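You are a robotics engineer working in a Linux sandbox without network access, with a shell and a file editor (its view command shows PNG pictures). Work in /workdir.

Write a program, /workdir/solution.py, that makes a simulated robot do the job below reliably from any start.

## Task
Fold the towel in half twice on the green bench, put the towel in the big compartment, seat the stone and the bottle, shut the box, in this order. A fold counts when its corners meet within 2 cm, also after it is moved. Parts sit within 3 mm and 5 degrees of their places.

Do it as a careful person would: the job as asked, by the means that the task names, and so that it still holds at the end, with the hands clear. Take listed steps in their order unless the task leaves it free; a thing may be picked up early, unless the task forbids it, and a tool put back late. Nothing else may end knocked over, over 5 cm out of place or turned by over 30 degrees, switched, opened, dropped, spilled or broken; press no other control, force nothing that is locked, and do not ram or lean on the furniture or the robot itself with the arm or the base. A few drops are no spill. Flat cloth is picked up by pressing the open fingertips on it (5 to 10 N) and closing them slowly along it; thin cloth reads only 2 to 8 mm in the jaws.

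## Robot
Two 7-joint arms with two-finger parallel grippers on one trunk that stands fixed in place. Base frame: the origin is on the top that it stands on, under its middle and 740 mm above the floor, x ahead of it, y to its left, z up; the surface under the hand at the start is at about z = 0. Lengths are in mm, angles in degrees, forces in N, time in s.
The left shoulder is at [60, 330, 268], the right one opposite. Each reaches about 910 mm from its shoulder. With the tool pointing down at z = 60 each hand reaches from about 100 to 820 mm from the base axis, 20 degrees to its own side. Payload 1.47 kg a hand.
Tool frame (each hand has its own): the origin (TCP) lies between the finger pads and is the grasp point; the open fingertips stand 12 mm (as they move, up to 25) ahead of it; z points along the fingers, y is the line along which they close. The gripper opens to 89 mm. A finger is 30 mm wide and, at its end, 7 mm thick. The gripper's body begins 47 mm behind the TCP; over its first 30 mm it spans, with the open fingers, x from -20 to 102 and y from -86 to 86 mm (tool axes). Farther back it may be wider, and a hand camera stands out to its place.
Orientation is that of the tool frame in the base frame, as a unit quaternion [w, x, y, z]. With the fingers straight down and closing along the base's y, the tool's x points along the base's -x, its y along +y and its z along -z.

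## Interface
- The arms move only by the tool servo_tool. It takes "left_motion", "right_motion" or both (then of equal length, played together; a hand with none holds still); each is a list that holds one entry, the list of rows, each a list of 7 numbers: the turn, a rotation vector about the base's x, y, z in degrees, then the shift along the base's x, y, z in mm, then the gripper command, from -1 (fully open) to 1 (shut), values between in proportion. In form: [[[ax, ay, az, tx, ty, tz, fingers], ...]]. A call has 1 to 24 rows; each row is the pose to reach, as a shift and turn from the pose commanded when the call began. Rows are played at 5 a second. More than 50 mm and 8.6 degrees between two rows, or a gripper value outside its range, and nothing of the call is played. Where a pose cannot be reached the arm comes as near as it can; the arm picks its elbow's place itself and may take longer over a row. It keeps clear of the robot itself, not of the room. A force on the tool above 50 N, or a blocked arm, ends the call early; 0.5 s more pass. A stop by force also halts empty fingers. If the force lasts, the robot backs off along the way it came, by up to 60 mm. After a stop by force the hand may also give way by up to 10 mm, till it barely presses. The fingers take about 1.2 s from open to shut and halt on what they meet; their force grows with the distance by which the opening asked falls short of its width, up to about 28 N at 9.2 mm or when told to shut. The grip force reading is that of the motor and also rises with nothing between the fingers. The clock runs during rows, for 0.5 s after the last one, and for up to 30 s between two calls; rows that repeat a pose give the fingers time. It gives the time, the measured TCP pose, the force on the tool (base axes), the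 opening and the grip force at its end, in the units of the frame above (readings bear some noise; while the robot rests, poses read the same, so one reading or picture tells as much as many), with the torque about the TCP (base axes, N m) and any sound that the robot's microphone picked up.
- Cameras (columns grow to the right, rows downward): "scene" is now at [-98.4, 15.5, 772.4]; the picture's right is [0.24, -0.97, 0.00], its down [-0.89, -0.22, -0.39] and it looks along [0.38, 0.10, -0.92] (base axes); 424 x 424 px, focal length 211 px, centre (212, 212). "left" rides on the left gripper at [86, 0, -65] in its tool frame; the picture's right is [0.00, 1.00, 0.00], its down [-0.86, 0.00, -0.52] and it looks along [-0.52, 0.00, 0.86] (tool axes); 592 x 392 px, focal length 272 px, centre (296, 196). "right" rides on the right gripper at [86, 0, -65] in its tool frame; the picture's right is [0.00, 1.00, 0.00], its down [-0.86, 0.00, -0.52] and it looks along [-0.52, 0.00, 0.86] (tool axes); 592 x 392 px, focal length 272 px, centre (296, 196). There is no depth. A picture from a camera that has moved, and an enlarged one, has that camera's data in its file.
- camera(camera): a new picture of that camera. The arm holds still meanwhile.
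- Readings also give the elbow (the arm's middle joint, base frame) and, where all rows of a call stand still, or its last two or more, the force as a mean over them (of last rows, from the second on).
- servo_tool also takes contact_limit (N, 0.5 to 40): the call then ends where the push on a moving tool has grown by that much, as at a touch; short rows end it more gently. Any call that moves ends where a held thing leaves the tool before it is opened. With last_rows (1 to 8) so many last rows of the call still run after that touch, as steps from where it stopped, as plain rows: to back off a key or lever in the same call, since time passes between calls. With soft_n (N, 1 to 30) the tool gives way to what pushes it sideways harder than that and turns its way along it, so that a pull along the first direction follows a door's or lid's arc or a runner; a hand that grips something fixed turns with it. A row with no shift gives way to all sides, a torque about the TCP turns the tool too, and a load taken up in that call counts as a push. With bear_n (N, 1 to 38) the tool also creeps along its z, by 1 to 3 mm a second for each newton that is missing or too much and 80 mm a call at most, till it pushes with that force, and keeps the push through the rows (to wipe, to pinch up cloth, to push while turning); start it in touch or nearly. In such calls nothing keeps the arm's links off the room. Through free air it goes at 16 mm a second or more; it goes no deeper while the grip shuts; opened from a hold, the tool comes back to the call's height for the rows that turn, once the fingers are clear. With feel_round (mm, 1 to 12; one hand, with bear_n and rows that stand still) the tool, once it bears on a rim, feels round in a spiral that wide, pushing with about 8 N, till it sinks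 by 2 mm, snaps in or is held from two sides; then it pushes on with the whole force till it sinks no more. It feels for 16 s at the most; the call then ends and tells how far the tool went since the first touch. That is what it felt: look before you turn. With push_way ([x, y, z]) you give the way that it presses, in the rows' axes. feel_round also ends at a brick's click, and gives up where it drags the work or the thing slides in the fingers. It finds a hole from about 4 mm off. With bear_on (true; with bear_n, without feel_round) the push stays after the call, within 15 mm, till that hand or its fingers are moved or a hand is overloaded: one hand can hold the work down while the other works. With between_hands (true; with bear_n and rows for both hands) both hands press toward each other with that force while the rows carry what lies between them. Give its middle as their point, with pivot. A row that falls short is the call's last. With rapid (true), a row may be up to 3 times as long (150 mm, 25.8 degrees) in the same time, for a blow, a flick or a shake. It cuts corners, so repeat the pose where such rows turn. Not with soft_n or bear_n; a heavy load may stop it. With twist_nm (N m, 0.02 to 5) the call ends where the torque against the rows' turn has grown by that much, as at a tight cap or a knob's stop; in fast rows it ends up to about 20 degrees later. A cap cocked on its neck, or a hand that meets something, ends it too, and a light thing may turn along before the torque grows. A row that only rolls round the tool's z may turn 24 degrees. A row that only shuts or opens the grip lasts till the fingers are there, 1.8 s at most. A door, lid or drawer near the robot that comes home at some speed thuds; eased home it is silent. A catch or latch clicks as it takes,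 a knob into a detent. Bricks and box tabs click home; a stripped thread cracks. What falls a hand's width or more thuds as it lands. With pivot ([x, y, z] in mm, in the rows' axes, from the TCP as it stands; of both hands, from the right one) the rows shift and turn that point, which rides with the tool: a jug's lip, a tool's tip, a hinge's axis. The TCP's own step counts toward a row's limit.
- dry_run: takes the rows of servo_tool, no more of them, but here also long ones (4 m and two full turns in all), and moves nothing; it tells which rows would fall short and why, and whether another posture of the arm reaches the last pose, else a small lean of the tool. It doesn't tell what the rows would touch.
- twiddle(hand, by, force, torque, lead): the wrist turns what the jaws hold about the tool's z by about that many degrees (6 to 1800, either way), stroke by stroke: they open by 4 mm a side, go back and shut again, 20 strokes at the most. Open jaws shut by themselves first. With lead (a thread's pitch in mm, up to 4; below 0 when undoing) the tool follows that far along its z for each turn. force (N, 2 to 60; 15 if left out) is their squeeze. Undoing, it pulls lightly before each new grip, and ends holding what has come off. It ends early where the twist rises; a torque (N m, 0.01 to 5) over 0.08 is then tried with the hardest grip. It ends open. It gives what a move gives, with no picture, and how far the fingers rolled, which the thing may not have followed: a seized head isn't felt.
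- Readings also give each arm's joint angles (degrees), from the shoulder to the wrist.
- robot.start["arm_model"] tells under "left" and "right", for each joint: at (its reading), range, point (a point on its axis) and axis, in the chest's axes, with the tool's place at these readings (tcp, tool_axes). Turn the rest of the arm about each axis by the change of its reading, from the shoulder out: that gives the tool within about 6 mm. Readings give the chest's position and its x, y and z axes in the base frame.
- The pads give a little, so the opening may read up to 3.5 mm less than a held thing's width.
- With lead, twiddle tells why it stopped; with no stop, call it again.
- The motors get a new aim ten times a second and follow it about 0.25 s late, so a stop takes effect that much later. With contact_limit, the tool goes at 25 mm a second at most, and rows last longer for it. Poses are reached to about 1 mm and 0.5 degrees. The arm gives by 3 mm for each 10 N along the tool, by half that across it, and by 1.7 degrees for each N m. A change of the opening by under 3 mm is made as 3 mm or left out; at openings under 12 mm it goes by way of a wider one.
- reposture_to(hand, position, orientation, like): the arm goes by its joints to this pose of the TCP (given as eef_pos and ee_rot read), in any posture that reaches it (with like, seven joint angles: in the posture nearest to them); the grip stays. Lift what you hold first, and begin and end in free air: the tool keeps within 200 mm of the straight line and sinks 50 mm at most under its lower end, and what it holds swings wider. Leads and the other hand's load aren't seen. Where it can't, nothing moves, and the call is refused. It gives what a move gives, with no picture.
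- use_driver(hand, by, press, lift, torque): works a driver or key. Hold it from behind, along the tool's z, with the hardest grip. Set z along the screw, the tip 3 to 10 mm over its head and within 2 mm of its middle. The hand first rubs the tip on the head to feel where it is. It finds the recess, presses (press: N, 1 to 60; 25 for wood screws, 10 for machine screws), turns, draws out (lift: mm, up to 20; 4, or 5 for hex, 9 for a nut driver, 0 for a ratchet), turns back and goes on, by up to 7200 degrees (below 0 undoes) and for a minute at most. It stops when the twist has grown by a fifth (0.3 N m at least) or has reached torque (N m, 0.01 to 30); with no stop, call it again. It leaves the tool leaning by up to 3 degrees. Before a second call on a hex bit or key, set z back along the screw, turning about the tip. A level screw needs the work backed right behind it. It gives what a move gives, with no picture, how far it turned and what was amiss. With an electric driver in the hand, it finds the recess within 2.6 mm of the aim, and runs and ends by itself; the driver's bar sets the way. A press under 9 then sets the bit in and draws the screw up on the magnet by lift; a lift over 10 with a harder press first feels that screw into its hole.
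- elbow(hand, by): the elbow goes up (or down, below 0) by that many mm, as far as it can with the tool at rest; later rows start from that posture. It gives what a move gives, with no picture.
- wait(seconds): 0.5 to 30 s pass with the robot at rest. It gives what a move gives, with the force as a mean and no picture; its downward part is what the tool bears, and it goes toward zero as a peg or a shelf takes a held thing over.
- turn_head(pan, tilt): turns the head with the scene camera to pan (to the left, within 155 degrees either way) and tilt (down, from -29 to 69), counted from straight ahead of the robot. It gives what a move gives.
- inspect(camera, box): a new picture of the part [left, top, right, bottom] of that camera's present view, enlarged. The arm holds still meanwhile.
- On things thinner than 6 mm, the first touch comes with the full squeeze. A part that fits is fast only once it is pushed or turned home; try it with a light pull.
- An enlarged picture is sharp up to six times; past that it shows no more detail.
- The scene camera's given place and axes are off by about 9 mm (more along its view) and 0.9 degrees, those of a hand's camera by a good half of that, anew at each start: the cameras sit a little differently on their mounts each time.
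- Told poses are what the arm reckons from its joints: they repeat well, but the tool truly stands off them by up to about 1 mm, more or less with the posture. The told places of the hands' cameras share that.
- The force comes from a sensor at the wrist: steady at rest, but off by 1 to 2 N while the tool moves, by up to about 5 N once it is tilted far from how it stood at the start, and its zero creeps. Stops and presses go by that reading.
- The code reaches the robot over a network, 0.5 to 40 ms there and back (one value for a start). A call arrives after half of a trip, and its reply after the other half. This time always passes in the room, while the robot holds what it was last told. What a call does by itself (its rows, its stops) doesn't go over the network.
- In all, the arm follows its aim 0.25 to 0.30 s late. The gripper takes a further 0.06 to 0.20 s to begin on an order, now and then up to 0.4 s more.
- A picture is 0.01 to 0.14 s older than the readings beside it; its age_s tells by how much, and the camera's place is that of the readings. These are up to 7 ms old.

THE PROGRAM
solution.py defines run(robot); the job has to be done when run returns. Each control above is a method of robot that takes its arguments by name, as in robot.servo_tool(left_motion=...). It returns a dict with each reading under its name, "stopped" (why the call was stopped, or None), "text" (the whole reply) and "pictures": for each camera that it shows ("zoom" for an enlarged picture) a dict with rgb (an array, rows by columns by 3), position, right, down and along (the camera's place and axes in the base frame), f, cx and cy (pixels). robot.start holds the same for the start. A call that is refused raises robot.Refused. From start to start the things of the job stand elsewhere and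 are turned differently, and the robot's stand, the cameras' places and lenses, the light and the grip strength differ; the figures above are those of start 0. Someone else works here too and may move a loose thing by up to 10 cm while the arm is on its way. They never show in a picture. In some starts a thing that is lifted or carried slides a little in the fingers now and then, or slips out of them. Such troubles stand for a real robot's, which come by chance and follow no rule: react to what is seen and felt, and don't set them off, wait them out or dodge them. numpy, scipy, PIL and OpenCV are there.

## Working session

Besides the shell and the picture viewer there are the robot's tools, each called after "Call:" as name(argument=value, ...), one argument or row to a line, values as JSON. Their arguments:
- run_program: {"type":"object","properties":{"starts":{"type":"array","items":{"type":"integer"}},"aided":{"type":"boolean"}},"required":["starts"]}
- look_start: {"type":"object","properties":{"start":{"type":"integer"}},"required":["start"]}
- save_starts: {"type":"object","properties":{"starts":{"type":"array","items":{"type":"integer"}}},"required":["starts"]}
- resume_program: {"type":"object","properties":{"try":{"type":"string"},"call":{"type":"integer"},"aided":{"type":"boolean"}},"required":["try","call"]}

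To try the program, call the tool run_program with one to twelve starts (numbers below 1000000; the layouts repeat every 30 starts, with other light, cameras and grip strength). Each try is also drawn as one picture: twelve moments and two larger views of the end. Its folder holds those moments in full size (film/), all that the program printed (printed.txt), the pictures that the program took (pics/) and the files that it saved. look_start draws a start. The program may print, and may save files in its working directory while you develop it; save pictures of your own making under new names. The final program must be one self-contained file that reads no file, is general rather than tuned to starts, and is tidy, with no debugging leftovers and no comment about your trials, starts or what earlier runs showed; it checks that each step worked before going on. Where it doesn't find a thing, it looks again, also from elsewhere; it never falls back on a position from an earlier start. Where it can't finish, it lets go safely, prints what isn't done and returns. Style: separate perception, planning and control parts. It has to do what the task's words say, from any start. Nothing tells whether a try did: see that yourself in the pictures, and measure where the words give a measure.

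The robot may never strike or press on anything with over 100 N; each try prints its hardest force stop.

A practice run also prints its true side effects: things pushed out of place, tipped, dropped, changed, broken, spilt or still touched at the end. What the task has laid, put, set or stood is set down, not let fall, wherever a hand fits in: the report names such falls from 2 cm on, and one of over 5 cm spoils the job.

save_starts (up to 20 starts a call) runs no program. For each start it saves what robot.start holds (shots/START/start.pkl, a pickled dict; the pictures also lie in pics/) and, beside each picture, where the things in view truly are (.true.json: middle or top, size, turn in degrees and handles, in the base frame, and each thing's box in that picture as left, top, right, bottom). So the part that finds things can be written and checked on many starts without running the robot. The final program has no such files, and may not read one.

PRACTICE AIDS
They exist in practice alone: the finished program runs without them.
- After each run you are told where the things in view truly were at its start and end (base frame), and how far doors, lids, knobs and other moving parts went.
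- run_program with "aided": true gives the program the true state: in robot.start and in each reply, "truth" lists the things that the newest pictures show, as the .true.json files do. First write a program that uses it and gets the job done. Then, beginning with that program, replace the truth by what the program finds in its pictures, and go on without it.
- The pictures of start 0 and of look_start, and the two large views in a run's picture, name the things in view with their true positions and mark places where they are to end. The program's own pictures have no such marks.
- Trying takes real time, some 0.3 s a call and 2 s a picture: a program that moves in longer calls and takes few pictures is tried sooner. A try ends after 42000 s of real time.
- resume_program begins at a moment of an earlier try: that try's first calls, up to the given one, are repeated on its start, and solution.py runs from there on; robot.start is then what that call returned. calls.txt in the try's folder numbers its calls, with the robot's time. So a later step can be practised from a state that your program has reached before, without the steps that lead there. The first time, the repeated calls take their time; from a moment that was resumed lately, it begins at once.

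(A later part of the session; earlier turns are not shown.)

```bash
cd /workdir && cat > dev/p3.py <<'EOF'
import sys; sys.path.insert(0,'/workdir/dev')
from ed import *
between('c_edges.py','def fit_bench(','def open_edges(','''def edge_near(view, frame):
    """The frame on the bench's edge that lies next to the given one; both face inwards."""
    depths, lanes = np.meshgrid(np.arange(-29.5, 36.0), np.arange(-150.0, 151.0, 5.0))
    points = at_height(Rect(frame[:2], frame[2], (0, 0)).outward(np.stack([depths, lanes], -1)), 0.0)
    green = view.sample(view.material("bench"), view.project(points), 0.5)
    clear = (green[:, -8:].min(1) > 0.5) & (green[:, :8].max(1) < 0.5)
    if clear.sum() < 15:
        raise Trouble("the edge of the bench is not in view")
    slope, depth = siegelslopes(36.0 - green[clear].sum(1), lanes[clear, 0])
    return placed(frame, depth, 0.0, -np.degrees(slope))


''')
sub('c_edges.py','> 0.08 else front','> 0.04 else front')
sub('a_head.py','import Rotation\n','import Rotation\nfrom scipy.stats import siegelslopes\n')
G='g_strokes.py'
between(G,"# the next corner. Held so,","# ======================================================================================\n\nBITE",'''# the next corner. Held so, the towel is halved at a station on the bench. For the second
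# fold, the flip, one end is slid out over the bench's edge, scooped up there by its faces and
# laid on the other end. The stow scoops up all four layers in the same way and takes them to
# the box. A spread draws the towel out when no corner lies free or a fold is spoilt; a shift
# slides it under pressed fingertips. The frame of a bite faces the way the jaws close, into
# the cloth. The frame of a folded towel lies at its tips and faces from the hem that is to be
# scooped into the cloth; a berth is such a frame at the bench's edge. A jaw's state is its
# frame, then its height and its tilt.
''')
sub(G,'BITE_DEPTH, CORNER_ROOM, STACK_BITE = 15.0, 70.0, (25.0, 65.0)','BITE_DEPTH, CORNER_ROOM = 15.0, 70.0\nOVERHANG, SCOOP_DEPTH, SCOOP_TILTS = 32.0, 26.0, (45.0, 35.0)')
between(G,'    The jaw goes ahead by the part `drift`','@dataclass(frozen=True)\nclass Stroke','''    The jaw goes ahead by the part `drift` of that change, and its rear finger stands lower by `heel`.
    """
    first: float
    last: float
    drift: float
    heel: float
    force: float

    @property
    def openings(self):
        return np.r_[[self.first] * 3, np.linspace(self.first, self.last, 11), self.last]

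    def state(self, frames, opening, height=4.0):
        tilt = np.degrees(np.arctan2(self.heel, max(opening + 7, 15)))
        return np.array([(*frame, height, tilt) for frame in placed(frames, self.drift * abs(opening - self.first))])


RUBS = {"spread": Rub(42.0, 0.0, 0.2, 1.2, 8.0), "pinch": Rub(42.0, 0.0, 0.2, 0.3, 8.0), "shift": Rub(80.0, 80.0, 0.0, 0.0, 6.0)}
PAT = Rub(0.0, 0.0, 0.0, -3.2, 3.0)


''')
between(G,'''    @property
    def way(self):''','@dataclass\nclass Meeting','''    @property
    def scooped(self):
        return self.kind in ("flip", "stow")

    @property
    def opening(self):
        return FULL_OPENING if self.scooped else RUBS[self.kind].first

    @property
    def way(self):
        """(along, height) of the jaws at the station, and for a flip their tilt."""
        if self.kind == "spread":
            return (self.length, 400.0), (self.length - 215.0, 115.0), (0.0, 7.0)
        if self.kind == "halve":
            return (-60.0, 380.0), (-60.0, 298.0), (75.0, 245.0), (225.0, 115.0), (160.0, 120.0), (100.0, 98.0), (45.0, 45.0), (15.0, 8.0)
        if self.kind == "flip":
            angles = np.linspace(0, np.pi, 17)[1:]
            return tuple(zip(SCOOP_DEPTH + (self.length - 2 * SCOOP_DEPTH - 2) * (1 - np.cos(angles)) / 2, 12 + 96 * np.sin(angles) ** 1.3,
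                             np.interp(angles, (0.3, 2.6), (35.0, -35.0))))
        return (165.0, 196.0), (162.0, 128.0), (115.0, 104.0), (70.0, 68.0), (38.0, 34.0), (28.0, 16.0)

    @property
    def lifts(self):
        """(along, aside, height) by which a bite is lifted for the towel to hang."""
        if self.kind == "pinch":
            return (20.0, 30.0 * self.side, 130.0), (50.0, 70.0 * self.side, 250.0), (60.0, 80.0 * self.side, 400.0)
        return ((50.0, 0.0, 110.0), (95.0, 0.0, 215.0)) if self.kind == "stow" else ((20.0, 0.0, 160.0), (45.0, 0.0, 300.0))

    @property
    def release(self):
        """How wide the jaws open to let go, how far they go back meanwhile, and how far in all before they rise."""
        return {"flip": (30.0, 12.0, -24.0), "stow": (22.0, 3.0, 24.0), "halve": (14.0, 0.0, 22.0), "spread": (58.0, 29.0, 29.0)}[self.kind]

    @property
    def sheet(self):
        """The part of the bench that the cloth sweeps in the station's frame, or that a folded towel covers in its own."""
        if self.scooped:
            return Rect(np.array([self.length, self.side * self.width]) / 2, 0.0, (self.length, self.width))
        first, last = (-25.0, self.length - 10) if self.kind == "spread" else (-25.0, 185.0)
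        return Rect(np.array([(first + last) / 2, 0.0]), 0.0, (last - first, self.width))

    @property
    def stances(self):
        leans = {"shift": (0.0, 25.0), "flip": (0.0, 22.0)}.get(self.kind, (0.0,))
        return [(Jaw(hand, side, lean),) for lean in leans for hand in HANDS for side in (1, -1)]

    def frames(self, stations, along):
        return [placed(stations, along, offset) for offset in self.offsets]

    def state(self, station, along, height, tilt=0.0):
        return np.array([(*frame, height, tilt) for frame in self.frames(station, along)])

    def middle(self, station):
        """Where the middle of the towel comes to lie."""
        return placed(station, *self.sheet.centre + (self.length / 4 * (self.kind == "flip"), 0.0))[:2]

    def handle(self, frames):
        """Where a folded towel that lies at these frames is pressed to slide it."""
        return placed(frames, max(self.sheet.centre[0], OVERHANG + 56.0), self.sheet.centre[1])

    def tips(self, station):
        """Frames at which the towel's free corners come to lie, facing into the cloth."""
        if self.kind == "halve":
            return [placed(station, 0.0, end * HALF_SIDE, -45 * end) for end in (1, -1)]
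        return [placed(station, self.length, 0.0, 135 * self.side) if self.kind == "flip" else placed(station, 0.0, 0.0, 45 * self.side)]

    def next_holds(self, frames):
        """The holds that the towel may offer once this stroke has laid it at these stations."""
        if self.kind == "halve":
            return [Hold(FLIPS[end], [placed(frames, 0.0, end * HALF_SIDE, -90 * end)]) for end in FLIPS]
        if self.kind == "flip":
            return stowing_holds(*self.tips(frames))
        return pinching_holds(placed(frames, self.length - 30, 0.0, 180.0))


@dataclass
class Hold:
    """The frames of the bites for a stroke, or that of the folded towel for a scoop, and a cost for how little it promises."""
    stroke: Stroke
    bites: list
    cost: float = 0.0

    def moved(self, origin, goals):
        return replace(self, bites=[moved(bite, origin, goals) for bite in self.bites])


HALVE, SPREAD = Stroke("halve", (126.0, -126.0), TOWEL_SIDE), Stroke("spread", (0.0,), HALF_SIDE, 325.0)
SHIFT = Stroke("shift", (0.0,), TOWEL_SIDE)
FLIPS = {side: Stroke("flip", (side * 60.0,), HALF_SIDE) for side in (1, -1)}
STOWS = {side: Stroke("stow", (side * 48.0,), HALF_SIDE, HALF_SIDE) for side in (1, -1)}


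''')
between(G,'def flipping_hold(','def plucking_holds','''def stowing_holds(tips):
    """The holds on both hems of the twice folded towel; `tips` faces from its four tips along its diagonal."""
    return [Hold(STOWS[side], [placed(tips, 0.0, 0.0, -45 * side)]) for side in STOWS]


def scooping_state(shut, opening, back=0.0, down=0.0):
    """The state of an open jaw whose rear fingertip is that far back and down from where it is in the state `shut`."""
    ahead, up = opening / 2 * direction(shut[0, 4])
    return np.c_[placed(shut, ahead - back), shut[:, 3:] + (up - down, 0.0)]


''')
between(G,'''    if stroke.kind == "flip":
        return [stowing_hold(''','def arm_margin','''    if stroke.kind == "flip":
        return stowing_holds(towel.square_corner(towel.aligned(placed(middle, size[0] / 2, -stroke.side * size[1] / 2, 135 * stroke.side))))
    tips = {end: towel.square_corner(placed(middle, -size[0] / 2, end * size[1] / 2, -45 * end))[:2] for end in FLIPS}
    return [Hold(FLIPS[end], [np.r_[tips[end], heading(tips[-end] - tips[end])]]) for end in FLIPS]


''')
between(G,'    A pinch ends at a `meeting`','def spanned(','''    A pinch ends at a `meeting` of the hands and a shift may end at a berth; the course `sequel` goes on from there.
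    """
    stroke: Stroke
    stance: tuple
    station: np.ndarray
    carry: list
    lay: list
    cost: float
    meeting: Meeting = None
    sequel: "Course" = None

    def sweeps(self, towel, points):
        """How far points lie from the part of the bench that the towel and the jaws pass over."""
        def jaw_at(state, opening):
            return self.stance[0].pose(state[0], opening).outward(gripper_points(opening))[:36, :2]

        sheet, ring = [placed(self.station, *corner)[:2] for corner in self.stroke.sheet.corners()], direction(np.arange(0, 360, 45))
        spots = [jaw_at(self.carry[0], 56.0)]
        if self.stroke.kind == "flip":
            spots += [sheet, jaw_at(self.lay[-1], FULL_OPENING), self.stroke.tips(self.station)[0][:2] + 50 * ring]
        elif self.stroke.kind == "stow":
            spots.append(self.carry[2][0, :2] + 90 * ring)
        elif self.stroke is SHIFT:
            frames = np.r_[self.carry[0], glide(self.carry + self.lay, 40.0)[:, 0]][:, :3]
            spots += [moved(at_height(point, 0.0), frames[0], frames)[:, :2] for point in towel.outline[::20]]
        elif self.stroke is SPREAD:
            spots += [towel.outline, self.carry[-2][0, :2] + 45 * ring, sheet]
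        else:
            spots = [*spots, towel.outline, self.meeting.top[:2] + 40 * ring] if self.meeting else [sheet]
        hull = cv2.convexHull(np.concatenate(spots).astype(np.float32))[:, 0]
        normals = -left_of(unit(np.roll(hull, -1, 0) - hull))
        gaps = (points @ normals.T - (hull * normals).sum(1)).max(-1)
        return np.minimum(gaps, self.sequel.sweeps(towel, points)) if self.sequel else gaps

    @property
    def brink(self):
        """The frame on the bench's edge at which a scoop is made."""
        return placed(self.carry[0][0], OVERHANG - SCOOP_DEPTH)

    def fitted_to(self, brink):
        """This shift and the scoop after it, for a bench whose edge turns out to lie at the frame `brink`."""
        def fitted(states):
            return [np.r_[moved(state[0], scoop.brink, brink), state[0, 3:]][None] for state in states]

        scoop = self.sequel
        sequel = replace(scoop, carry=fitted(scoop.carry[:3]) + scoop.carry[3:])
        if scoop.stroke.kind == "flip":
            sequel = replace(scoop, station=moved(scoop.station, scoop.brink, brink), carry=fitted(scoop.carry), lay=fitted(scoop.lay))
        return replace(self, station=moved(self.station, scoop.brink, brink), lay=fitted(self.lay), sequel=sequel)


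''')
between(G,'    SHIFTING, IN_THE_WAY =','    def _meeting','''    SHIFTING, IN_THE_WAY = 16.0, {"stone": 5.0, "bottle": 5.0, "lid": 8.0}
    RUNS, HANDLE_TURNS = np.arange(0.0, 441.0, 40.0), (90.0, 0.0, 45.0, -45.0)

    def __init__(self, room, box, edges):
        room = room.without("towel", *SEATS)
        self.box, self.compartment, self.room = box.prism, compartment_of(box), room.with_open_box()
        self.grid = Grid(room.bench.centre, np.ptp(room.bench.corners(), axis=0) / 2 + 60, 8.0)
        self.clearance = room.clearance(self.grid.points)
        self.edges = edges[self._lane(edges, np.arange(30, 211, 30)).min(0) > 0]
        self.frames, self.stations, self.meetings, self.berths = {}, {}, {}, {}

    def _lane(self, edges, depths):
        """The room beside a folded towel that lies these depths in from the edges."""
        return np.array([np.min([self.grid.read(self.clearance, placed(edges, depth, aside), -99.0) for aside in (-78, -26, 26, 78)], axis=0)
                         for depth in depths])

    @cached_property
    def pushing(self):
        """For each of the runs and each edge: the cost of sliding a folded towel that far straight out to it."""
        handles = np.concatenate([placed(self.edges, 56.0 + run) for run in self.RUNS])
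        costs = [self._passing(stance, [(handles + [0, 0, turned], 0.0, 0.0, SHIFT.opening)]).reshape(len(self.RUNS), -1)
                 for stance, turned in itertools.product(SHIFT.stances, self.HANDLE_TURNS[:2])]
        return np.maximum.accumulate(costs, 1).min(0) + tightness(2 * np.minimum.accumulate(self._lane(self.edges, 40.0 + self.RUNS)))

    def _berths(self, stroke):
        """The berths for a scooped stroke, the (stance, tilt) pairs that may make it, and for each pair its cost at each berth."""
        if stroke not in self.berths:
            berths, pairs = placed(self.edges, -OVERHANG, -stroke.sheet.centre[1]), list(itertools.product(stroke.stances, SCOOP_TILTS))
            costs = np.array([self._scooping(stroke, berths, *pair) for pair in pairs])
            costs += tightness(2 * self._lane(self.edges, np.arange(40.0, stroke.length + 30, 30.0)).min(0))
            if stroke.kind == "flip":
                costs += np.min([self._costs(hold) for hold in stroke.next_holds(berths)], axis=0).clip(max=200.0) / 2
            self.berths[stroke] = berths, pairs, costs - costs.min(initial=999.0)
        return self.berths[stroke]

    def _scooping(self, stroke, berths, stance, tilt):
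        """What it costs a stance to scoop the towel up at these berths and to lay it down."""
        keys = [(12.0, 60.0, tilt, FULL_OPENING), (56.0, 0.0, tilt, FULL_OPENING), (SCOOP_DEPTH, 8.0, tilt, 3.0), (SCOOP_DEPTH, 95.0, tilt, 3.0)]
        if stroke.kind == "flip":
            keys += [(*key, 30.0) for key in stroke.way[3::4]] + [(stroke.length, 60.0, stroke.way[-1][2], 30.0)]
            laying = self._feeling(stroke, stance, placed(berths, stroke.length, 0.0, 180.0), -stroke.side)
        else:
            keys += [(SCOOP_DEPTH + along, height, tilt / 2, 3.0) for along, _, height in stroke.lifts[:0]]
            laying = self._workable(stroke, stance)[1].min(initial=np.inf)
        return self._passing(stance, [(*stroke.frames(berths, along), *rest) for along, *rest in keys]) + laying + (SCOOP_TILTS[0] - tilt) / 5

    def _feeling(self, stroke, stance, stacks, side):
        """What it costs a hand to feel the tips of a twice folded towel that lies at these frames."""
        upright = (replace(stance[0], lean=0.0),)
        return self._passing(upright, [(placed(stacks, 12.0, 4.0 * side, 180.0 * (side != stroke.side)), 12.0, 0.0, 3.0)]) / 2

''')
between(G,'''            for key in ((stroke.way[-1][0] - stroke.release[1], 45.0)''','    def _poise_at','''            for key in ((stroke.way[-1][0] - stroke.release[1], 45.0), *stroke.way[::-1]):
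                _, margin, winding = self._poise_at(stroke, stance, frames, key)
                first = winding if first is None else first
                keep = (margin > 0) & (winding == first).all(0)
                frames, margins, onward, first = frames[keep], np.minimum(margins, margin)[keep], onward[keep], first[:, keep]
            if stroke.kind == "stow" and len(frames):
                onward = self._feeling(stroke, stance, frames, stroke.side)
            self.stations[stroke, stance] = frames, tightness(margins) + onward, first[0] - first[-1]
        return self.stations[stroke, stance]

''')
between(G,'''        return tightness(np.min(margins, axis=0) * (np.ptp''','    def onward(','''        return tightness(np.min(margins, axis=0) * (np.ptp(turns, axis=0)[0] == 0)) + stance[0].lean / 8

    def _taking(self, hold, stance):
        """For holds with arrays of frames: the jaws' first states, and what it costs a stance to make the stroke."""
        stroke = hold.stroke
        bitten, margin, winding = poise(stance, hold.bites, 0.0, TILTS[:1], self.room, stroke.opening + 6)
        states = [bitten]
        for *place, height in stroke.lifts:
            lifted, good = bitten.copy(), margin > 0
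            lifted[:, good], high, high_winding = poise(stance, [placed(hold.bites[0][good], *place)], height, TILTS, self.room)
            margin[good] = np.where((high_winding == winding[:, good]).all(0), np.minimum(margin[good], high), 0.0)
            states.append(lifted)
        return states, tightness(margin) + (0.0 if stroke.kind == "pinch" else self._workable(stroke, stance)[1].min(initial=np.inf))

    def _crowding(self, points, loose, share=1.0):
        """The cost of the loose things that lie in the way of each set of points."""
        return sum(self.IN_THE_WAY[name] * (prism.distance(points).min(-1, initial=999) < share * BERTH[name]) for name, prism in loose.items())

    def _docking(self, hold, loose):
        """For a scoop's hold with an array of frames: the cost of each way by each berth, and whether one slide gets there."""
        berths, _, costs = self._berths(hold.stroke)
        offsets, inwards = hold.bites[0][:, None] - berths, direction(berths[:, 2])
        run, aside, turned = (offsets[..., :2] * inwards).sum(-1), np.abs((offsets[..., :2] * left_of(inwards)).sum(-1)), np.abs(wrap(offsets[..., 2]))
        pushing = self.pushing[np.searchsorted(self.RUNS[:-1], run), np.arange(len(berths))]
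        lined_up = (turned < 16) & (aside < 16) & (run < self.RUNS[-1]) & np.isfinite(pushing)
        ways = np.where(lined_up, pushing + run / 60, self.pushing[3] + self.SHIFTING + np.hypot(run - 200, aside) / 30) + turned / 12
        lanes = np.concatenate([self._sheets(hold.stroke, placed(berths, ahead)) for ahead in (0.0, 90.0)], -2)
        return ways + costs.min(0) + 2 * self._crowding(lanes, loose, 0.3), lined_up

    def _costs(self, hold, loose=None):
        """For holds with arrays of frames: the cost of the stroke in the best stance."""
        if hold.stroke.scooped:
            return self._docking(hold, loose or {})[0].min(1, initial=np.inf)
        return np.min([self._taking(hold, stance)[1] for stance in hold.stroke.stances], axis=0)

''')
sub(G,'''        for name, prism in loose.items():
            costs += dread * self.IN_THE_WAY[name] * (prism.distance(sheets).min(-1, initial=999) < BERTH[name])
''','''        costs += dread * self._crowding(sheets, loose)
''')
sub(G,'placed(lay[-1], -stroke.release[1])','placed(lay[-1], -stroke.release[1])')
between(G,'''        if hold.stroke.kind != "flip":
            return self.onward(''','def plan_parking','''        return self.onward(hold.stroke, stance, carry, joints, loose)

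    def _scoop(self, stroke, berth, stance, tilt):
        """The course of a scooped stroke from a berth on, or None."""
        shut = stroke.state(berth, SCOOP_DEPTH, 8.0, tilt)
        joints = postures_at(stance, shut)
        if stroke.kind == "flip":
            states = [shut] + [stroke.state(berth, *key) for key in stroke.way]
            return Course(stroke, stance, berth, states[:13], states[13:], 0.0) if way_margin(stance, joints, states[::2], self.room) > 0 else None
        for tilts, aside in itertools.product(((15.0, 0.0), (tilt, tilt)), (0.0, 60.0, -60.0)):
            carry = [shut] + [stroke.state(placed(berth, 0.0, aside * height / 215), SCOOP_DEPTH + along, height, own)
                              for (along, _, height), own in zip(stroke.lifts, tilts)]
            if way_margin(stance, joints, carry, self.room) > 0 and (course := self.onward(stroke, stance, carry, joints, {})):
                return course
        return None

    def _slides(self, start, steps, costs):
        """Courses that slide the towel, pressed at the frame `start`, by the best of some steps for each stance."""
        for stance, turned in itertools.product(SHIFT.stances, self.HANDLE_TURNS) if len(steps) else ():
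            totals = costs + self._passing(stance, [(start + part * steps + [0, 0, turned], 0.0, 0.0, SHIFT.opening) for part in (0, 0.5, 1)])
            states = [np.r_[start + part * steps[totals.argmin()] + [0, 0, turned], 0.0, 0.0][None] for part in (0, 1)]
            if np.isfinite(totals.min()) and way_margin(stance, postures_at(stance, states[0]), states, self.room, SHIFT.opening) > 0:
                yield Course(SHIFT, stance, states[1][0, :3], states[:1], states[1:], totals.min())

    def _pushes(self, hold, loose):
        """Courses that slide the towel straight to a berth and scoop it up there."""
        stroke, (frame,) = hold.stroke, hold.bites
        berths, pairs, scooping = self._berths(stroke)
        (costs,), (lined_up,) = self._docking(replace(hold, bites=[frame[None]]), loose)
        for index in np.flatnonzero(lined_up & np.isfinite(costs)):
            able = [pairs[pair] for pair in np.argsort(scooping[:, index]) if np.isfinite(scooping[pair, index])]
            sequel = next(filter(None, (self._scoop(stroke, berths[index], *pair) for pair in able)), None)
            step = stroke.handle(berths[index]) - stroke.handle(frame)
            slides = list(self._slides(stroke.handle(frame), np.r_[step[:2], wrap(step[2])][None], costs[[index]])) if sequel else []
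            if not slides:
                scooping[:, index] += self.SHIFTING
            yield from (replace(slide, sequel=sequel) for slide in slides)

    def _shifts(self, hold, towel, loose):
        """Courses that slide the towel to where a hold can be taken with room to spare."""
        if towel.overlaps(self.box):
            return []
        start = np.r_[towel.prism.centre, hold.bites[0][2]]
        steps = np.array(list(itertools.product(range(-360, 361, 24), range(-360, 361, 24), range(-180, 181, 18))), float)
        steps[:, 2] += wrap(self.room.bench.yaw - start[2], 18.0)
        rims = [np.stack([moved(point, start, start + part * steps) for point in at_height(towel.outline[::30], 0.0)], 1) for part in (0, 0.3, 0.6, 1)]
        first, *midway, last = (-self.grid.read(self.clearance, rim, -99.0).min(1) for rim in rims)
        midway, allowed = np.max(midway, axis=0), -5.0 if hold.stroke.scooped else 30.0
        keep = (midway < np.maximum(1.5 * allowed, first + 5)) & (last < allowed - 10 * hold.stroke.scooped) & (norm(steps) > 20)
        costs = norm(steps[:, :2]) / 40 + np.abs(steps[:, 2]) / 16 + 0.2 * (midway.clip(0) + (last + 10).clip(0))
        steps, costs = steps[keep], costs[keep] + 2 * self._crowding(np.concatenate(rims[1:], 1)[keep], loose, 0.3)
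        for slip in np.array([(0, 0, 0), (18, 18, 12), (-18, -18, 12), (18, -18, -12), (-18, 18, -12)]) / (1 + hold.stroke.scooped):
            costs = costs + self._costs(hold.moved(start, start + steps + slip), loose).clip(max=90.0 if any(slip) else np.inf) / (8 if any(slip) else 1.2)
            keep = np.argsort(costs)[:min(np.isfinite(costs).sum(), 400)]
            steps, costs = steps[keep], costs[keep]
        return self._slides(start, steps, costs * 0.75 + hold.cost)

    def courses(self, holds, towel, loose, shifts_made):
        """Courses for these holds or towards them, the most promising first. `loose` has the things that can be put aside."""
        options = [(course.cost, None, None, course) for hold in holds if hold.stroke.scooped for course in self._pushes(hold, loose)]
        for stroke in {hold.stroke for hold in holds if not hold.stroke.scooped}:
            group = [hold for hold in holds if hold.stroke == stroke]
            for stance in stroke.stances:
                carry, costs = self._taking(Hold(stroke, list(np.swapaxes([hold.bites for hold in group], 0, 1))), stance)
                options += [(group[index].cost + costs[index], group[index], stance, [states[:, index] for states in carry])
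                            for index in np.flatnonzero(np.isfinite(costs))]
        shifting = self.SHIFTING * (1 + shifts_made)
        options += [(hold.cost + shifting + 15, hold, None, None) for hold in sorted(holds, key=lambda hold: hold.cost)[:4]]
        while options:
            options.sort(key=lambda option: -option[0])
            cost, hold, stance, carry = options.pop()
            if hold is None:
                yield carry
            elif stance is None:
                options += [(course.cost + shifting, None, None, course) for course in self._shifts(hold, towel, loose)]
            elif course := self._course(hold, stance, carry, loose):
                yield replace(course, cost=cost)


def plan_approach(course, room):
    """The posture just over the bite, or None if the arm cannot get there."""
    (jaw,), opening = course.stance, course.stroke.opening
    joints, idle = upright_posture(jaw.hand, jaw.pose(course.carry[0][0] + [0, 0, 0, 85.0, 0])), resting_posture(other(jaw.hand))
    refused = any(arm == jaw.hand and np.abs(joints - posture).max() < 2 for arm, posture in room.refused)
    if refused or min(arm_margin(jaw.hand, joints, room, opening), pair_margin({jaw.hand: joints})) <= 0:
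        return None
    route = find_route(jaw.hand, resting_posture(jaw.hand), joints, lambda trial: posture_gap(jaw.hand, trial, room, idle, opening), room)
    return joints if route else None


''')
EOF
python3 dev/p3.py; python3 dev/build.py; cat > dev/t15.py <<'EOF'
from t12 import *
import time, lib
lib.note=lambda *a:0
class Fake(Towel):
    def __init__(s,frame,stroke):
        r=Rect(placed(frame,*stroke.sheet.centre)[:2],frame[2],stroke.sheet.size); s.outline=np.concatenate(r.sides(1.))[:,:2]; s.prism=r
def edges_of(room):
    n=room.walls[0][1]; back,*ends,front=sorted(room.bench.sides(10.),key=lambda f:f[:,:2].mean(0)@n); return np.r_[front,max(ends,key=lambda f:f[0,:2]@-left_of(n))]
def J(c): j=c.stance[0]; return f"{j.hand[0]}{j.side:+d}{'L'*(j.lean>0)}"
def play(s):
    room,th=true_room(s); im,P=draw(room,s); pl=StrokePlanner(room,th['box'],edges_of(room)); loose={k:th[k].prism for k in SEATS if k in th}; t=time.time(); out=[s]
    m=pl._meeting(Stroke('pinch',(3.,),0.),Jaw('left',1)); c=pl.halving(m,loose); holds=HALVE.next_holds(c.station); n=0; out.append(f'h{time.time()-t:.0f}s')
    def park(c,tw):
        for k in list(loose):
            if c.sweeps(tw,loose[k].lattice(15)).min()<BERTH[k]/4:
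                r=replace(room,prisms={**loose,'box':th['box'].prism,'towel':tw.prism}); ca=plan_parking(th[k],c,tw,r)
                if ca is None: out.append('NOPARK'+k); continue
                th[k]=Thing(k,ca.goal); loose[k]=th[k].prism; g=c.sweeps(tw,loose[k].lattice(15)).min(); out.append(k[0]+('' if g>BERTH[k]/4 else f'BAD{g:.0f}'))
                if k=='lid': cv2.polylines(im,[P(loose[k].corners())],1,(90,140,190))
    park(c,Fake(holds[0].bites[0],holds[0].stroke))
    for _ in range(9):
        tw=Fake(holds[0].bites[0],holds[0].stroke); col=(255,0,0) if holds[0].stroke.kind=='flip' else (0,0,255); cv2.polylines(im,[P(tw.prism.corners())],1,col); t=time.time()
        c=next((c for c in pl.courses(holds,tw,loose,n) if all(plan_approach(x,room.without(*SEATS)) is not None for x in (c,c.sequel) if x)),None)
        if c is None: out.append('NONE'); break
        out.append(f"{J(c)}:{c.cost:.0f}/{time.time()-t:.0f}s"); park(c,tw); holds=[h.moved(c.carry[0][0,:3],c.station) for h in holds]; n+=1
        if c.sequel:
            q=c.sequel; out.append(f"{q.stroke.kind.upper()} {J(q)} {q.carry[0][0,4]:.0f}"); n=0; cv2.polylines(im,[P(Fake(holds[0].bites[0],holds[0].stroke).prism.corners())],1,col,2)
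            if q.stroke.kind=='stow': break
            holds=q.stroke.next_holds(q.station)
    print(*out,flush=True); return im
if __name__=='__main__':
    from multiprocessing import Pool
    sheet(Pool(2).map(play,[int(a) for a in sys.argv[1:]] or range(20),1))
EOF
OMP_NUM_THREADS=1 timeout 570 python3 dev/t15.py 2>&1 | tail -30
```

```text
  File "/workdir/dev/lib.py", line 1615, in way_margin
    postures = {jaw.hand: follow(jaw.hand, joints[jaw.hand], jaw.pose(rows[:, index], opening)) for index, jaw in enumerate(stance)}
                          ~~~~~~^^^^^^^^^^^^^^^^^^^^^^^^^^^^^^^^^^^^^^^^^^^^^^^^^^^^^^^^^^^^^^^
  File "/workdir/dev/lib.py", line 961, in follow
    error = np.r_[(pose.point - tool.point) / 1000, np.radians(turn_vector(pose.axes @ tool.axes.T))]
                                                               ~~~~~~~~~~~^^^^^^^^^^^^^^^^^^^^^^^^^
  File "/workdir/dev/lib.py", line 96, in turn_vector
    return Rotation.from_matrix(matrix).as_rotvec(degrees=True)
           ~~~~~~~~~~~~~~~~~~~~^^^^^^^^
  File "scipy/spatial/transform/_rotation.pyx", line 1159, in scipy.spatial.transform._rotation.Rotation.from_matrix
    u, s, vh = gufunc(a, signature=signature)
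               ~~~~~~^^^^^^^^^^^^^^^^^^^^^^^^
    raise LinAlgError("SVD did not converge")
numpy.linalg.LinAlgError: SVD did not converge
"""

The above exception was the direct cause of the following exception:

Traceback (most recent call last):
  File "/workdir/dev/t15.py", line 33, in <module>
    sheet(Pool(2).map(play,[int(a) for a in sys.argv[1:]] or range(20),1))
          ~~~~~~~~~~~^^^^^^^^^^^^^^^^^^^^^^^^^^^^^^^^^^^^^^^^^^^^^^^^^^^^
numpy.linalg.LinAlgError: SVD did not converge
```

```bash
cd /workdir && grep -c "_docking" src/g_strokes.py && cat > dev/p3.py <<'EOF'
import sys; sys.path.insert(0,'/workdir/dev')
from ed import *
G='g_strokes.py'
sub(G,'''    rows = glide(states, 45.0)
''','''    if np.isnan(list(joints.values())).any():
        return -99.0
    rows = glide(states, 45.0)
''')
sub(G,'''            keys += [(SCOOP_DEPTH + along, height, tilt / 2, 3.0) for along, _, height in stroke.lifts[:0]]
''','')
EOF
python3 dev/p3.py; python3 dev/build.py; OMP_NUM_THREADS=1 timeout 570 python3 dev/t15.py 2>&1 | grep -v "^ " | tail -24
```

```text
3
3 h6s s l-1:38/6s r-1:42/5s r-1:52/5s r-1:58/5s r-1:66/4s r-1:63/5s b r-1:29/5s r-1:30/4s r-1:43/1s s l FLIP r-1L 35
6 h7s s b l r-1:44/5s r-1:55/5s r-1:52/1s b l FLIP r-1L 35 r-1:12/4s r-1:8/2s STOW r-1 35
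8 h8s l r-1:27/1s b FLIP r-1L 35 r-1:11/2s STOW r+1 35
9 h6s s b r+1L:34/6s l FLIP r-1 35 r-1:10/2s STOW r+1 35
10 h8s s b r-1:38/6s s b FLIP r-1 35 r-1:9/2s STOW r+1 45
12 h9s s b l-1:28/7s r-1:25/2s b FLIP r-1 35 r-1:25/2s STOW r+1 45
13 h7s s l l-1:32/6s l FLIP l+1 45 NONE
11 h6s l r-1:32/8s l FLIP l+1 45 r-1:52/6s l-1:40/5s l-1:39/5s l-1:39/4s l-1:39/4s l-1:39/5s l-1:39/5s l-1:39/4s
15 h8s s r-1:33/6s l FLIP r-1L 45 r-1:10/2s STOW r-1 35
14 h9s b r+1L:43/7s l FLIP l+1 45 r-1:58/5s l-1:34/5s l+1L:36/2s s STOW r-1 45
17 h10s r-1:32/5s l-1:28/2s l FLIP l+1 45 l-1:14/4s l-1:9/2s STOW l+1 45
16 h7s s b l r-1:31/5s r-1:33/5s r-1:45/5s r-1:43/1s l FLIP r-1L 35 r-1:13/4s r-1:10/2s STOW r-1 35
18 h7s s r-1:40/7s b l FLIP r-1 35 r-1:12/2s STOW r+1 35
19 h6s b l-1:32/7s l FLIP l+1 45 r-1:47/5s l+1L:40/3s l STOW r-1 45
multiprocessing.pool.RemoteTraceback: 
"""
Traceback (most recent call last):
AttributeError: 'NoneType' object has no attribute 'station'
"""

The above exception was the direct cause of the following exception:

Traceback (most recent call last):
AttributeError: 'NoneType' object has no attribute 'station'
```

```bash
cd /workdir && cat > dev/t16.py <<'EOF'
from t15 import *
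def runs(E,c):
    out=[]
    for sl in ndimage.find_objects(ndimage.label(np.isfinite(c))[0]):
        e,k=E[sl],c[sl]
        for part in np.split(np.arange(len(e)),np.flatnonzero(norm(np.diff(e[:,:2],axis=0))>15)+1):
            out.append(f"({e[part[0],0]:.0f},{e[part[0],1]:.0f})..({e[part[-1],0]:.0f},{e[part[-1],1]:.0f})={k[part].min():.0f}")
    return ' '.join(out)
for s in map(int,sys.argv[1:]):
    room,th=true_room(s); pl=StrokePlanner(room,th['box'],edges_of(room))
    print(s,'push3',runs(pl.edges,pl.pushing[3]),'| push7',runs(pl.edges,pl.pushing[7]))
    for st in (*FLIPS.values(),*STOWS.values()): print('  ',st.kind,st.side,runs(pl.edges,pl._berths(st)[2].min(0)))
    print('   stations',[[pl._workable(st,x)[1].round().tolist() for x in st.stances] for st in STOWS.values()])
EOF
python3 dev/t16.py 3 11 13 5
```

```text
3 push3 (585,-695)..(536,-137)=5 (497,311)..(495,331)=8 (4,-826)..(512,-782)=5 | push7 (585,-695)..(558,-396)=5 (548,-277)..(548,-277)=19 (539,-177)..(536,-137)=7 (213,-808)..(512,-782)=5
   flip 1 (584,-685)..(579,-635)=4 (412,-790)..(472,-785)=0
   flip -1 (581,-655)..(577,-605)=0 (442,-788)..(502,-783)=3
   stow 1 (572,-556)..(536,-137)=1 (497,311)..(495,331)=0 (-16,-828)..(323,-798)=1
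   stow -1 (568,-506)..(536,-137)=2 (497,311)..(495,331)=0 (34,-823)..(382,-793)=2
   stations [[[5.0, 4.0, 4.0, inf], [5.0, 4.0, 4.0, inf], [4.0, 4.0, 6.0, 3.0], [4.0, 4.0, 3.0]], [[inf, 5.0, 5.0, 4.0], [inf, 5.0, 5.0, 4.0], [4.0, 4.0, 5.0, 5.0], [4.0, 4.0, 5.0]]]
11 push3 (-63,147)..(-64,137)=12 (-73,-133)..(-73,-133)=17 (-89,-583)..(-94,-723)=5 (545,366)..(305,374)=5 (255,376)..(205,378)=11 | push7 (-63,147)..(-64,137)=12 (-73,-133)..(-73,-133)=17 (545,366)..(305,374)=5 (255,376)..(205,378)=11
   flip 1 (535,366)..(335,373)=0
   flip -1 (415,370)..(285,375)=0
   stow 1 (-73,-123)..(-75,-183)=0 (-85,-483)..(-86,-493)=0 (-87,-533)..(-87,-543)=0 (-89,-583)..(-94,-723)=0
   stow -1 (-73,-123)..(-75,-183)=0 (-85,-483)..(-86,-493)=0 (-87,-533)..(-87,-543)=0 (-89,-583)..(-94,-723)=0
   stations [[[], [], [4.0, 9.0, inf], [4.0, 4.0, 9.0, inf]], [[], [], [5.0, 4.0, 9.0], [inf, 5.0, 5.0, 9.0]]]
13 push3 (-69,135)..(-69,135)=15 (-65,-135)..(-65,-145)=12 (-57,-595)..(-56,-635)=11 (525,485)..(305,482)=5 | push7 (-69,135)..(-69,135)=15 (-65,-135)..(-65,-135)=17 (-56,-605)..(-56,-635)=12 (525,485)..(315,482)=5
   flip 1 (-57,-595)..(-56,-635)=1 (515,485)..(395,483)=0
   flip -1 (395,483)..(295,481)=0
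   stow 1 
   stow -1 
   stations [[[], [], [], []], [[], [], [], []]]
5 push3 (547,-437)..(483,174)=5 (293,-545)..(475,-526)=5 | push7 (547,-437)..(544,-407)=13 (518,-167)..(483,174)=5 (343,-540)..(475,-526)=5
   flip 1 (507,-56)..(494,64)=17 (323,-542)..(475,-526)=0
   flip -1 (504,-26)..(488,124)=4 (444,-529)..(475,-526)=0
   stow 1 (547,-437)..(503,-16)=2 (-50,-581)..(-50,-581)=16 (222,-553)..(475,-526)=0
   stow -1 
   stations [[[], [], [13.0], [13.0]], [[], [], [], []]]
```

```bash
cd /workdir && grep -n "JOINT_LOW\|JOINT_HIGH\|^POSTS" src/e_arm.py | head -4; cat > dev/t17.py <<'EOF'
from t15 import *
def why(hand,j,room,o):
    if np.isnan(j).any(): return 'far'
    tool=arm_chain(hand,j)[2]; pts=gripper_points(o); pr=[*room.prisms.values(),*FEET[:2],*FEET[4:]]
    m={f'j{np.minimum(j-JOINT_LOW,JOINT_HIGH-j).argmin()}':3*(joint_slack(j)-3),'reach':reach_slack(j)-3,'room':room_gap(hand,j,room.walls)-13,'box':3*things_gap(tool,pts,pr),'col':things_gap(tool,pts,FEET[2:4])-21,'w':2*(80-abs(j[4])),'pair':pair_margin({hand:j})}
    k=min(m,key=m.get); return f'{k}:{m[k]:.0f}' if m[k]<8 else '.'
if __name__=='__main__':
  for s in map(int,sys.argv[1:]):
    room,th=true_room(s); pl=StrokePlanner(room,th['box'],edges_of(room)); st=STOWS[1]; print(s,pl.compartment.centre)
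    for fr in pl._free_frames(st)[0]:
        print('  ',fr,*[h[0]+' '+' '.join(why(h,upright_posture(h,Jaw(h,1).pose(st.state(fr,*k)[0],30.)),pl.room,30.) for k in (st.way[0],st.way[2],st.way[-1])) for h in HANDS],sep=' | ')
EOF
python3 dev/t17.py 13 5
```

```text
8:JOINT_LOW = np.array([-175, -116, -175, -3, -175, -95, -175])
9:JOINT_HIGH = np.array([175, 118, 175, 170, 175, 178, 175])
23:POSTS = [((60, 330, 0), (60, 330, 268), 50), ((60, -330, 0), (60, -330, 268), 50),
99:    return np.nan_to_num(np.minimum(joints - JOINT_LOW, JOINT_HIGH - joints).min(-1), nan=-90.0)
13 [ 269. -403.]
   | [ 182. -438.  -25.] | l far far far | r . . j3:-56
   | [ 303. -490.   65.] | l far far far | r . j3:-0 j3:-23
   | [ 356. -369.  155.] | l pair:-90 pair:-14 far | r col:-6 j3:-35 j3:-13
   | [ 234. -316.  245.] | l far far pair:-49 | r . j3:-23 j3:-42
5 [295. 355.]
   | [229. 289.  -2.] | l . . j3:-48 | r far far pair:-58
   | [361. 289.  88.] | l . j3:8 j6:-22 | r far far .
   | [361. 421. 178.] | l room:-75 j3:-28 j3:-4 | r far far far
   | [229. 421. 268.] | l room:-1 j3:-18 j3:-33 | r . . far
```

```bash
cd /workdir && cat > dev/p3.py <<'EOF'
import sys; sys.path.insert(0,'/workdir/dev')
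from ed import *
G='g_strokes.py'
sub(G,'OVERHANG, SCOOP_DEPTH, SCOOP_TILTS = 32.0, 26.0, (45.0, 35.0)','OVERHANG, SCOOP_DEPTH = 32.0, 26.0')
sub(G,'''at the station, and for a flip their tilt."""''','''at the station."""''')
sub(G,''' ** 1.3,
                             np.interp(angles, (0.3, 2.6), (35.0, -35.0))))''',''' ** 1.3))''')
sub(G,'''{"shift": (0.0, 25.0), "flip": (0.0, 22.0)}.get(self.kind, (0.0,))''','''(0.0, 24.0) if self.scooped or self.kind == "shift" else (0.0,)''')
sub(G,'''    def frames(self, stations, along):''','''    @property
    def tilts(self):
        """A scooping jaw's tilts at the bench's edge and at the end of its flip or its lift, the best first."""
        return [(first, last) for last in ((-25.0, 0.0) if self.kind == "flip" else (0.0, 30.0)) for first in (45.0, 35.0)]

    def scoop_keys(self, first, last):
        """(along, height, tilt) from a berth, from where the jaw has shut to the end of the flip or the lift."""
        keys = [(SCOOP_DEPTH, 8.0), *(self.way if self.kind == "flip" else ((35.0, 60.0), (75.0, 130.0), (120.0, 215.0)))]
        return [(*key, np.interp(part, (0.1, 0.8), (first, last))) for key, part in zip(keys, np.linspace(0, 1, len(keys)))]

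    def frames(self, stations, along):''')
sub(G,'''        return ((50.0, 0.0, 110.0), (95.0, 0.0, 215.0)) if self.kind == "stow" else ((20.0, 0.0, 160.0), (45.0, 0.0, 300.0))''','''        return (20.0, 0.0, 160.0), (45.0, 0.0, 300.0)''')
between(G,'    def _berths(','    def _meeting','''    def _berths(self, stroke):
        """The berths for a scooped stroke, the (stance, tilts) pairs that may make it, and for each pair its cost at each berth."""
        if stroke not in self.berths:
            berths, pairs = placed(self.edges, -OVERHANG, -stroke.sheet.centre[1]), list(itertools.product(stroke.stances, stroke.tilts))
            costs = np.array([self._scooping(stroke, berths, *pair) for pair in pairs])
            costs += tightness(5 * self._lane(self.edges, np.arange(40.0, stroke.length, 30.0)).min(0))
            if stroke.kind == "flip":
                costs += np.min([self._costs(hold) for hold in stroke.next_holds(berths)], axis=0).clip(max=200.0) / 4
            self.berths[stroke] = berths, pairs, costs - costs.min(initial=999.0)
        return self.berths[stroke]

    def _scooping(self, stroke, berths, stance, tilts):
        """What it costs a stance to scoop the towel up at these berths and to lay it down."""
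        keys = [(12.0, 60.0, tilts[0], FULL_OPENING), (56.0, 0.0, tilts[0], FULL_OPENING), (SCOOP_DEPTH, 95.0, tilts[0], 3.0)]
        keys += [(*key, 3.0) for key in stroke.scoop_keys(*tilts)[::4 if stroke.kind == "flip" else 3]]
        if stroke.kind == "flip":
            keys.append((stroke.length, 60.0, tilts[1], 30.0))
            laying = self.feeling(stance[0].reversed, placed(berths, stroke.length, 0.0, 180.0), -stroke.side)
        else:
            laying = self._workable(stroke, stance)[1].min(initial=np.inf)
        return self._passing(stance, [(*stroke.frames(berths, along), *rest) for along, *rest in keys]) + laying + stroke.tilts.index(tilts)

    def feeling(self, jaw, frames, side):
        """What it costs a jaw to feel the tips of a twice folded towel that lies to that side of these frames."""
        keys = [(placed(frames, along, aside * side), height, -12.0, 3.0) for along, aside, height in ((12, 4, 12), (12, -25, 85))]
        return self._passing((replace(jaw, lean=0.0),), keys) / 2

''')
sub(G,'onward = self._feeling(stroke, stance, frames, stroke.side)','onward = self.feeling(*stance, frames, stroke.side).clip(max=20.0)')
sub(G,'"stow": (0.0,)}','"stow": (0.0, 15.0, -15.0)}')
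sub(G,'''    def pose(self, state, opening=3.0):''','''    @property
    def reversed(self):
        """The same hand, for frames that face the other way."""
        return replace(self, side=-self.side)

    def pose(self, state, opening=3.0):''')
between(G,'    def _scoop(self','    def _slides','''    def _scoop(self, stroke, berth, stance, tilts):
        """The course of a scooped stroke from a berth on, or None."""
        states = [stroke.state(berth, *key) for key in stroke.scoop_keys(*tilts)]
        joints = postures_at(stance, states[0])
        if way_margin(stance, joints, states, self.room) <= 0:
            return None
        return Course(stroke, stance, berth, states[:13], states[13:], 0.0) if stroke.kind == "flip" else self.onward(stroke, stance, states, joints, {})

''')
sub(G,'self.pushing[3] + self.SHIFTING + np.hypot(run - 200, aside) / 30','self.pushing[5] + 3 * self.SHIFTING + np.hypot(run - 200, aside) / 20')
sub(G,'* (1 + shifts_made)\n','* (1 + shifts_made)\n')
EOF
python3 dev/p3.py; python3 dev/build.py; python3 - <<'EOF'
import sys; sys.path.insert(0,'/workdir/dev')
from ed import *
sub('dev/t15.py',"m=pl._meeting(Stroke('pinch',(3.,),0.),Jaw('left',1)); c=pl.halving(m,loose);","c=next(filter(None,(pl.halving(pl._meeting(Stroke('pinch',(o,),0.),Jaw(h,1)),loose) for o in (3.,-3.) for h in HANDS[::1-2*(s%2)])));")
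EOF
OMP_NUM_THREADS=1 timeout 570 python3 dev/t15.py 2>&1 | grep -v "^ " | tail -24
```

```text
1 h9s l l-1:9/2s FLIP l+1 45 l-1:44/5s l+1L:44/3s s STOW r-1 45
0 h14s l r-1:32/5s l-1:29/2s l FLIP l+1 45 l-1:14/4s l-1:9/2s STOW l-1 45
2 h11s b r+1L:28/2s b FLIP r-1 35 r-1:8/2s STOW r+1 45
4 h12s s r-1:30/2s l FLIP r-1 35 r-1:9/2s STOW r-1 35
3 h14s s r-1:21/6s r-1:13/2s b FLIP r-1L 35 r-1:17/8s r-1:8/2s STOW r+1 35
5 h21s b l r-1:13/2s FLIP r-1 45 r-1:10/2s STOW r+1L 45
6 h12s s b l r-1:21/6s r-1L:15/2s FLIP r-1L 35 r-1:17/7s r-1:8/2s STOW r+1 35
7 h10s l l-1:12/2s FLIP l+1 35 l-1:14/3s l-1:10/2s STOW l+1L 45
8 h11s l r+1L:18/2s FLIP r-1 35 r-1:21/2s b STOW r+1 35
9 h13s s b r+1L:38/6s l FLIP r-1 35 r-1:10/2s STOW r-1 35
10 h13s s b r-1:38/6s s b FLIP r-1 35 r-1:9/2s STOW r-1 45
11 h9s l l-1:10/2s FLIP l+1 45 l-1:47/5s l+1L:48/5s s STOW r-1 45
12 h15s s b l r+1L:49/6s b l FLIP r-1 35 r-1:10/2s STOW r-1 35
14 h13s b r+1L:38/7s l FLIP l+1 35 r-1:39/5s l-1:36/3s STOW l+1L 45
13 h10s l r+1L:25/2s FLIP l+1 45 r-1:18/5s r-1:14/4s r-1:18/6s r-1:20/6s l-1L:22/6s l-1L:32/5s l-1L:32/5s l-1L:35/5s
15 h12s s l-1:30/5s l-1:26/2s FLIP r+1L 35 l-1:15/5s l-1:10/2s STOW r-1 35
16 h12s s b l r-1:29/1s l FLIP r-1L 35 r-1:12/4s STOW r+1L 35
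17 h10s l-1:30/2s l FLIP l+1 45 l-1:14/4s l-1:9/2s STOW l+1 45
18 h12s s r-1:42/7s b l FLIP r-1 35 r-1:12/2s STOW r+1 35
19 h9s l l-1:10/2s FLIP l+1 45 l-1:28/5s b l+1L:41/3s STOW r-1 45
```

```bash
cd /workdir && cat > dev/t18.py <<'EOF'
from t17 import *
s=int(sys.argv[1]); room,th=true_room(s); pl=StrokePlanner(room,th['box'],edges_of(room))
for st in STOWS.values():
    B,pairs,C=pl._berths(st); ok=np.flatnonzero(np.isfinite(C.min(0)+pl.pushing[5]))
    print([pl._workable(st,x)[1].round().tolist() for x in st.stances])
    for i in ok[[0,1,2,3,4,8,14,-1]]:
        t=time.time(); R=[(J(Course(st,pairs[p][0],0,0,0,0)),pl._scoop(st,B[i],*pairs[p])) for p in np.argsort(C[:,i]) if np.isfinite(C[p,i])]
        print(pl.edges[i],round(C[:,i].min()),len(R),[a+'!'*(plan_approach(c,room.without(*SEATS)) is None) for a,c in R if c],f'{time.time()-t:.1f}')
EOF
python3 dev/t18.py 13
```

```text
[[], [], [38.0], [38.0], [], [], [41.0, 25.0], [37.0]]Traceback (most recent call last):
  File "/workdir/dev/t18.py", line 6, in <module>
    for i in ok[[0,1,2,3,4,8,14,-1]]:
             ~~^^^^^^^^^^^^^^^^^^^^^
IndexError: index 8 is out of bounds for axis 0 with size 7
```

```bash
cd /workdir && sed -i 's/ok\[\[0,1,2,3,4,8,14,-1\]\]/ok[::max(1,len(ok)\/\/6)]/' dev/t18.py && python3 dev/t18.py 13; python3 dev/t15.py 13 1 11 14 19 0 5 7 >/dev/null
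```

```text
[[], [], [38.0], [38.0], [], [], [41.0, 25.0], [37.0]]
[ -65. -135.    1.] 9 7 ['r+1', 'r-1', 'r+1', 'r-1'] 1.7
[ -65. -145.    1.] 9 7 ['r+1', 'r+1', 'r-1', 'r-1'] 1.6
[ -57. -595.    1.] 0 10 ['r+1L', 'r+1L', 'r-1', 'r-1', 'r+1', 'r-1', 'r+1', 'r-1'] 2.0
[ -56. -605.    1.] 0 12 ['r+1L', 'r+1L', 'r-1', 'r-1', 'r+1', 'r-1', 'r+1', 'r-1'] 2.0
[ -56. -615.    1.] 0 12 ['r+1L', 'r+1L', 'r-1', 'r-1', 'r+1', 'r-1', 'r+1', 'r-1'] 2.0
[ -56. -625.    1.] 0 12 ['r+1L', 'r+1L', 'r-1', 'r-1', 'r+1', 'r-1', 'r+1', 'r-1'] 2.1
[ -56. -635.    1.] 5 12 ['r+1L', 'r+1L', 'r-1', 'r-1', 'r+1', 'r-1', 'r+1', 'r-1'] 2.5
[[], [], [38.0], [38.0], [], [28.0], [30.0], [26.0, 32.0]]
[-69. 135.   1.] 6 2 [] 0.0
[ -57. -595.    1.] 3 12 ['r-1L', 'r-1', 'r-1', 'r-1', 'r+1', 'r-1', 'r+1', 'r+1', 'r+1'] 2.5
[ -56. -625.    1.] 2 10 ['r-1L', 'r-1L', 'r-1', 'r-1', 'r-1', 'r+1', 'r-1', 'r+1'] 2.3
[385. 483. -89.] 2 2 [] 0.4
[355. 482. -89.] 0 2 [] 0.4
[325. 482. -89.] 0 2 [] 0.4
```

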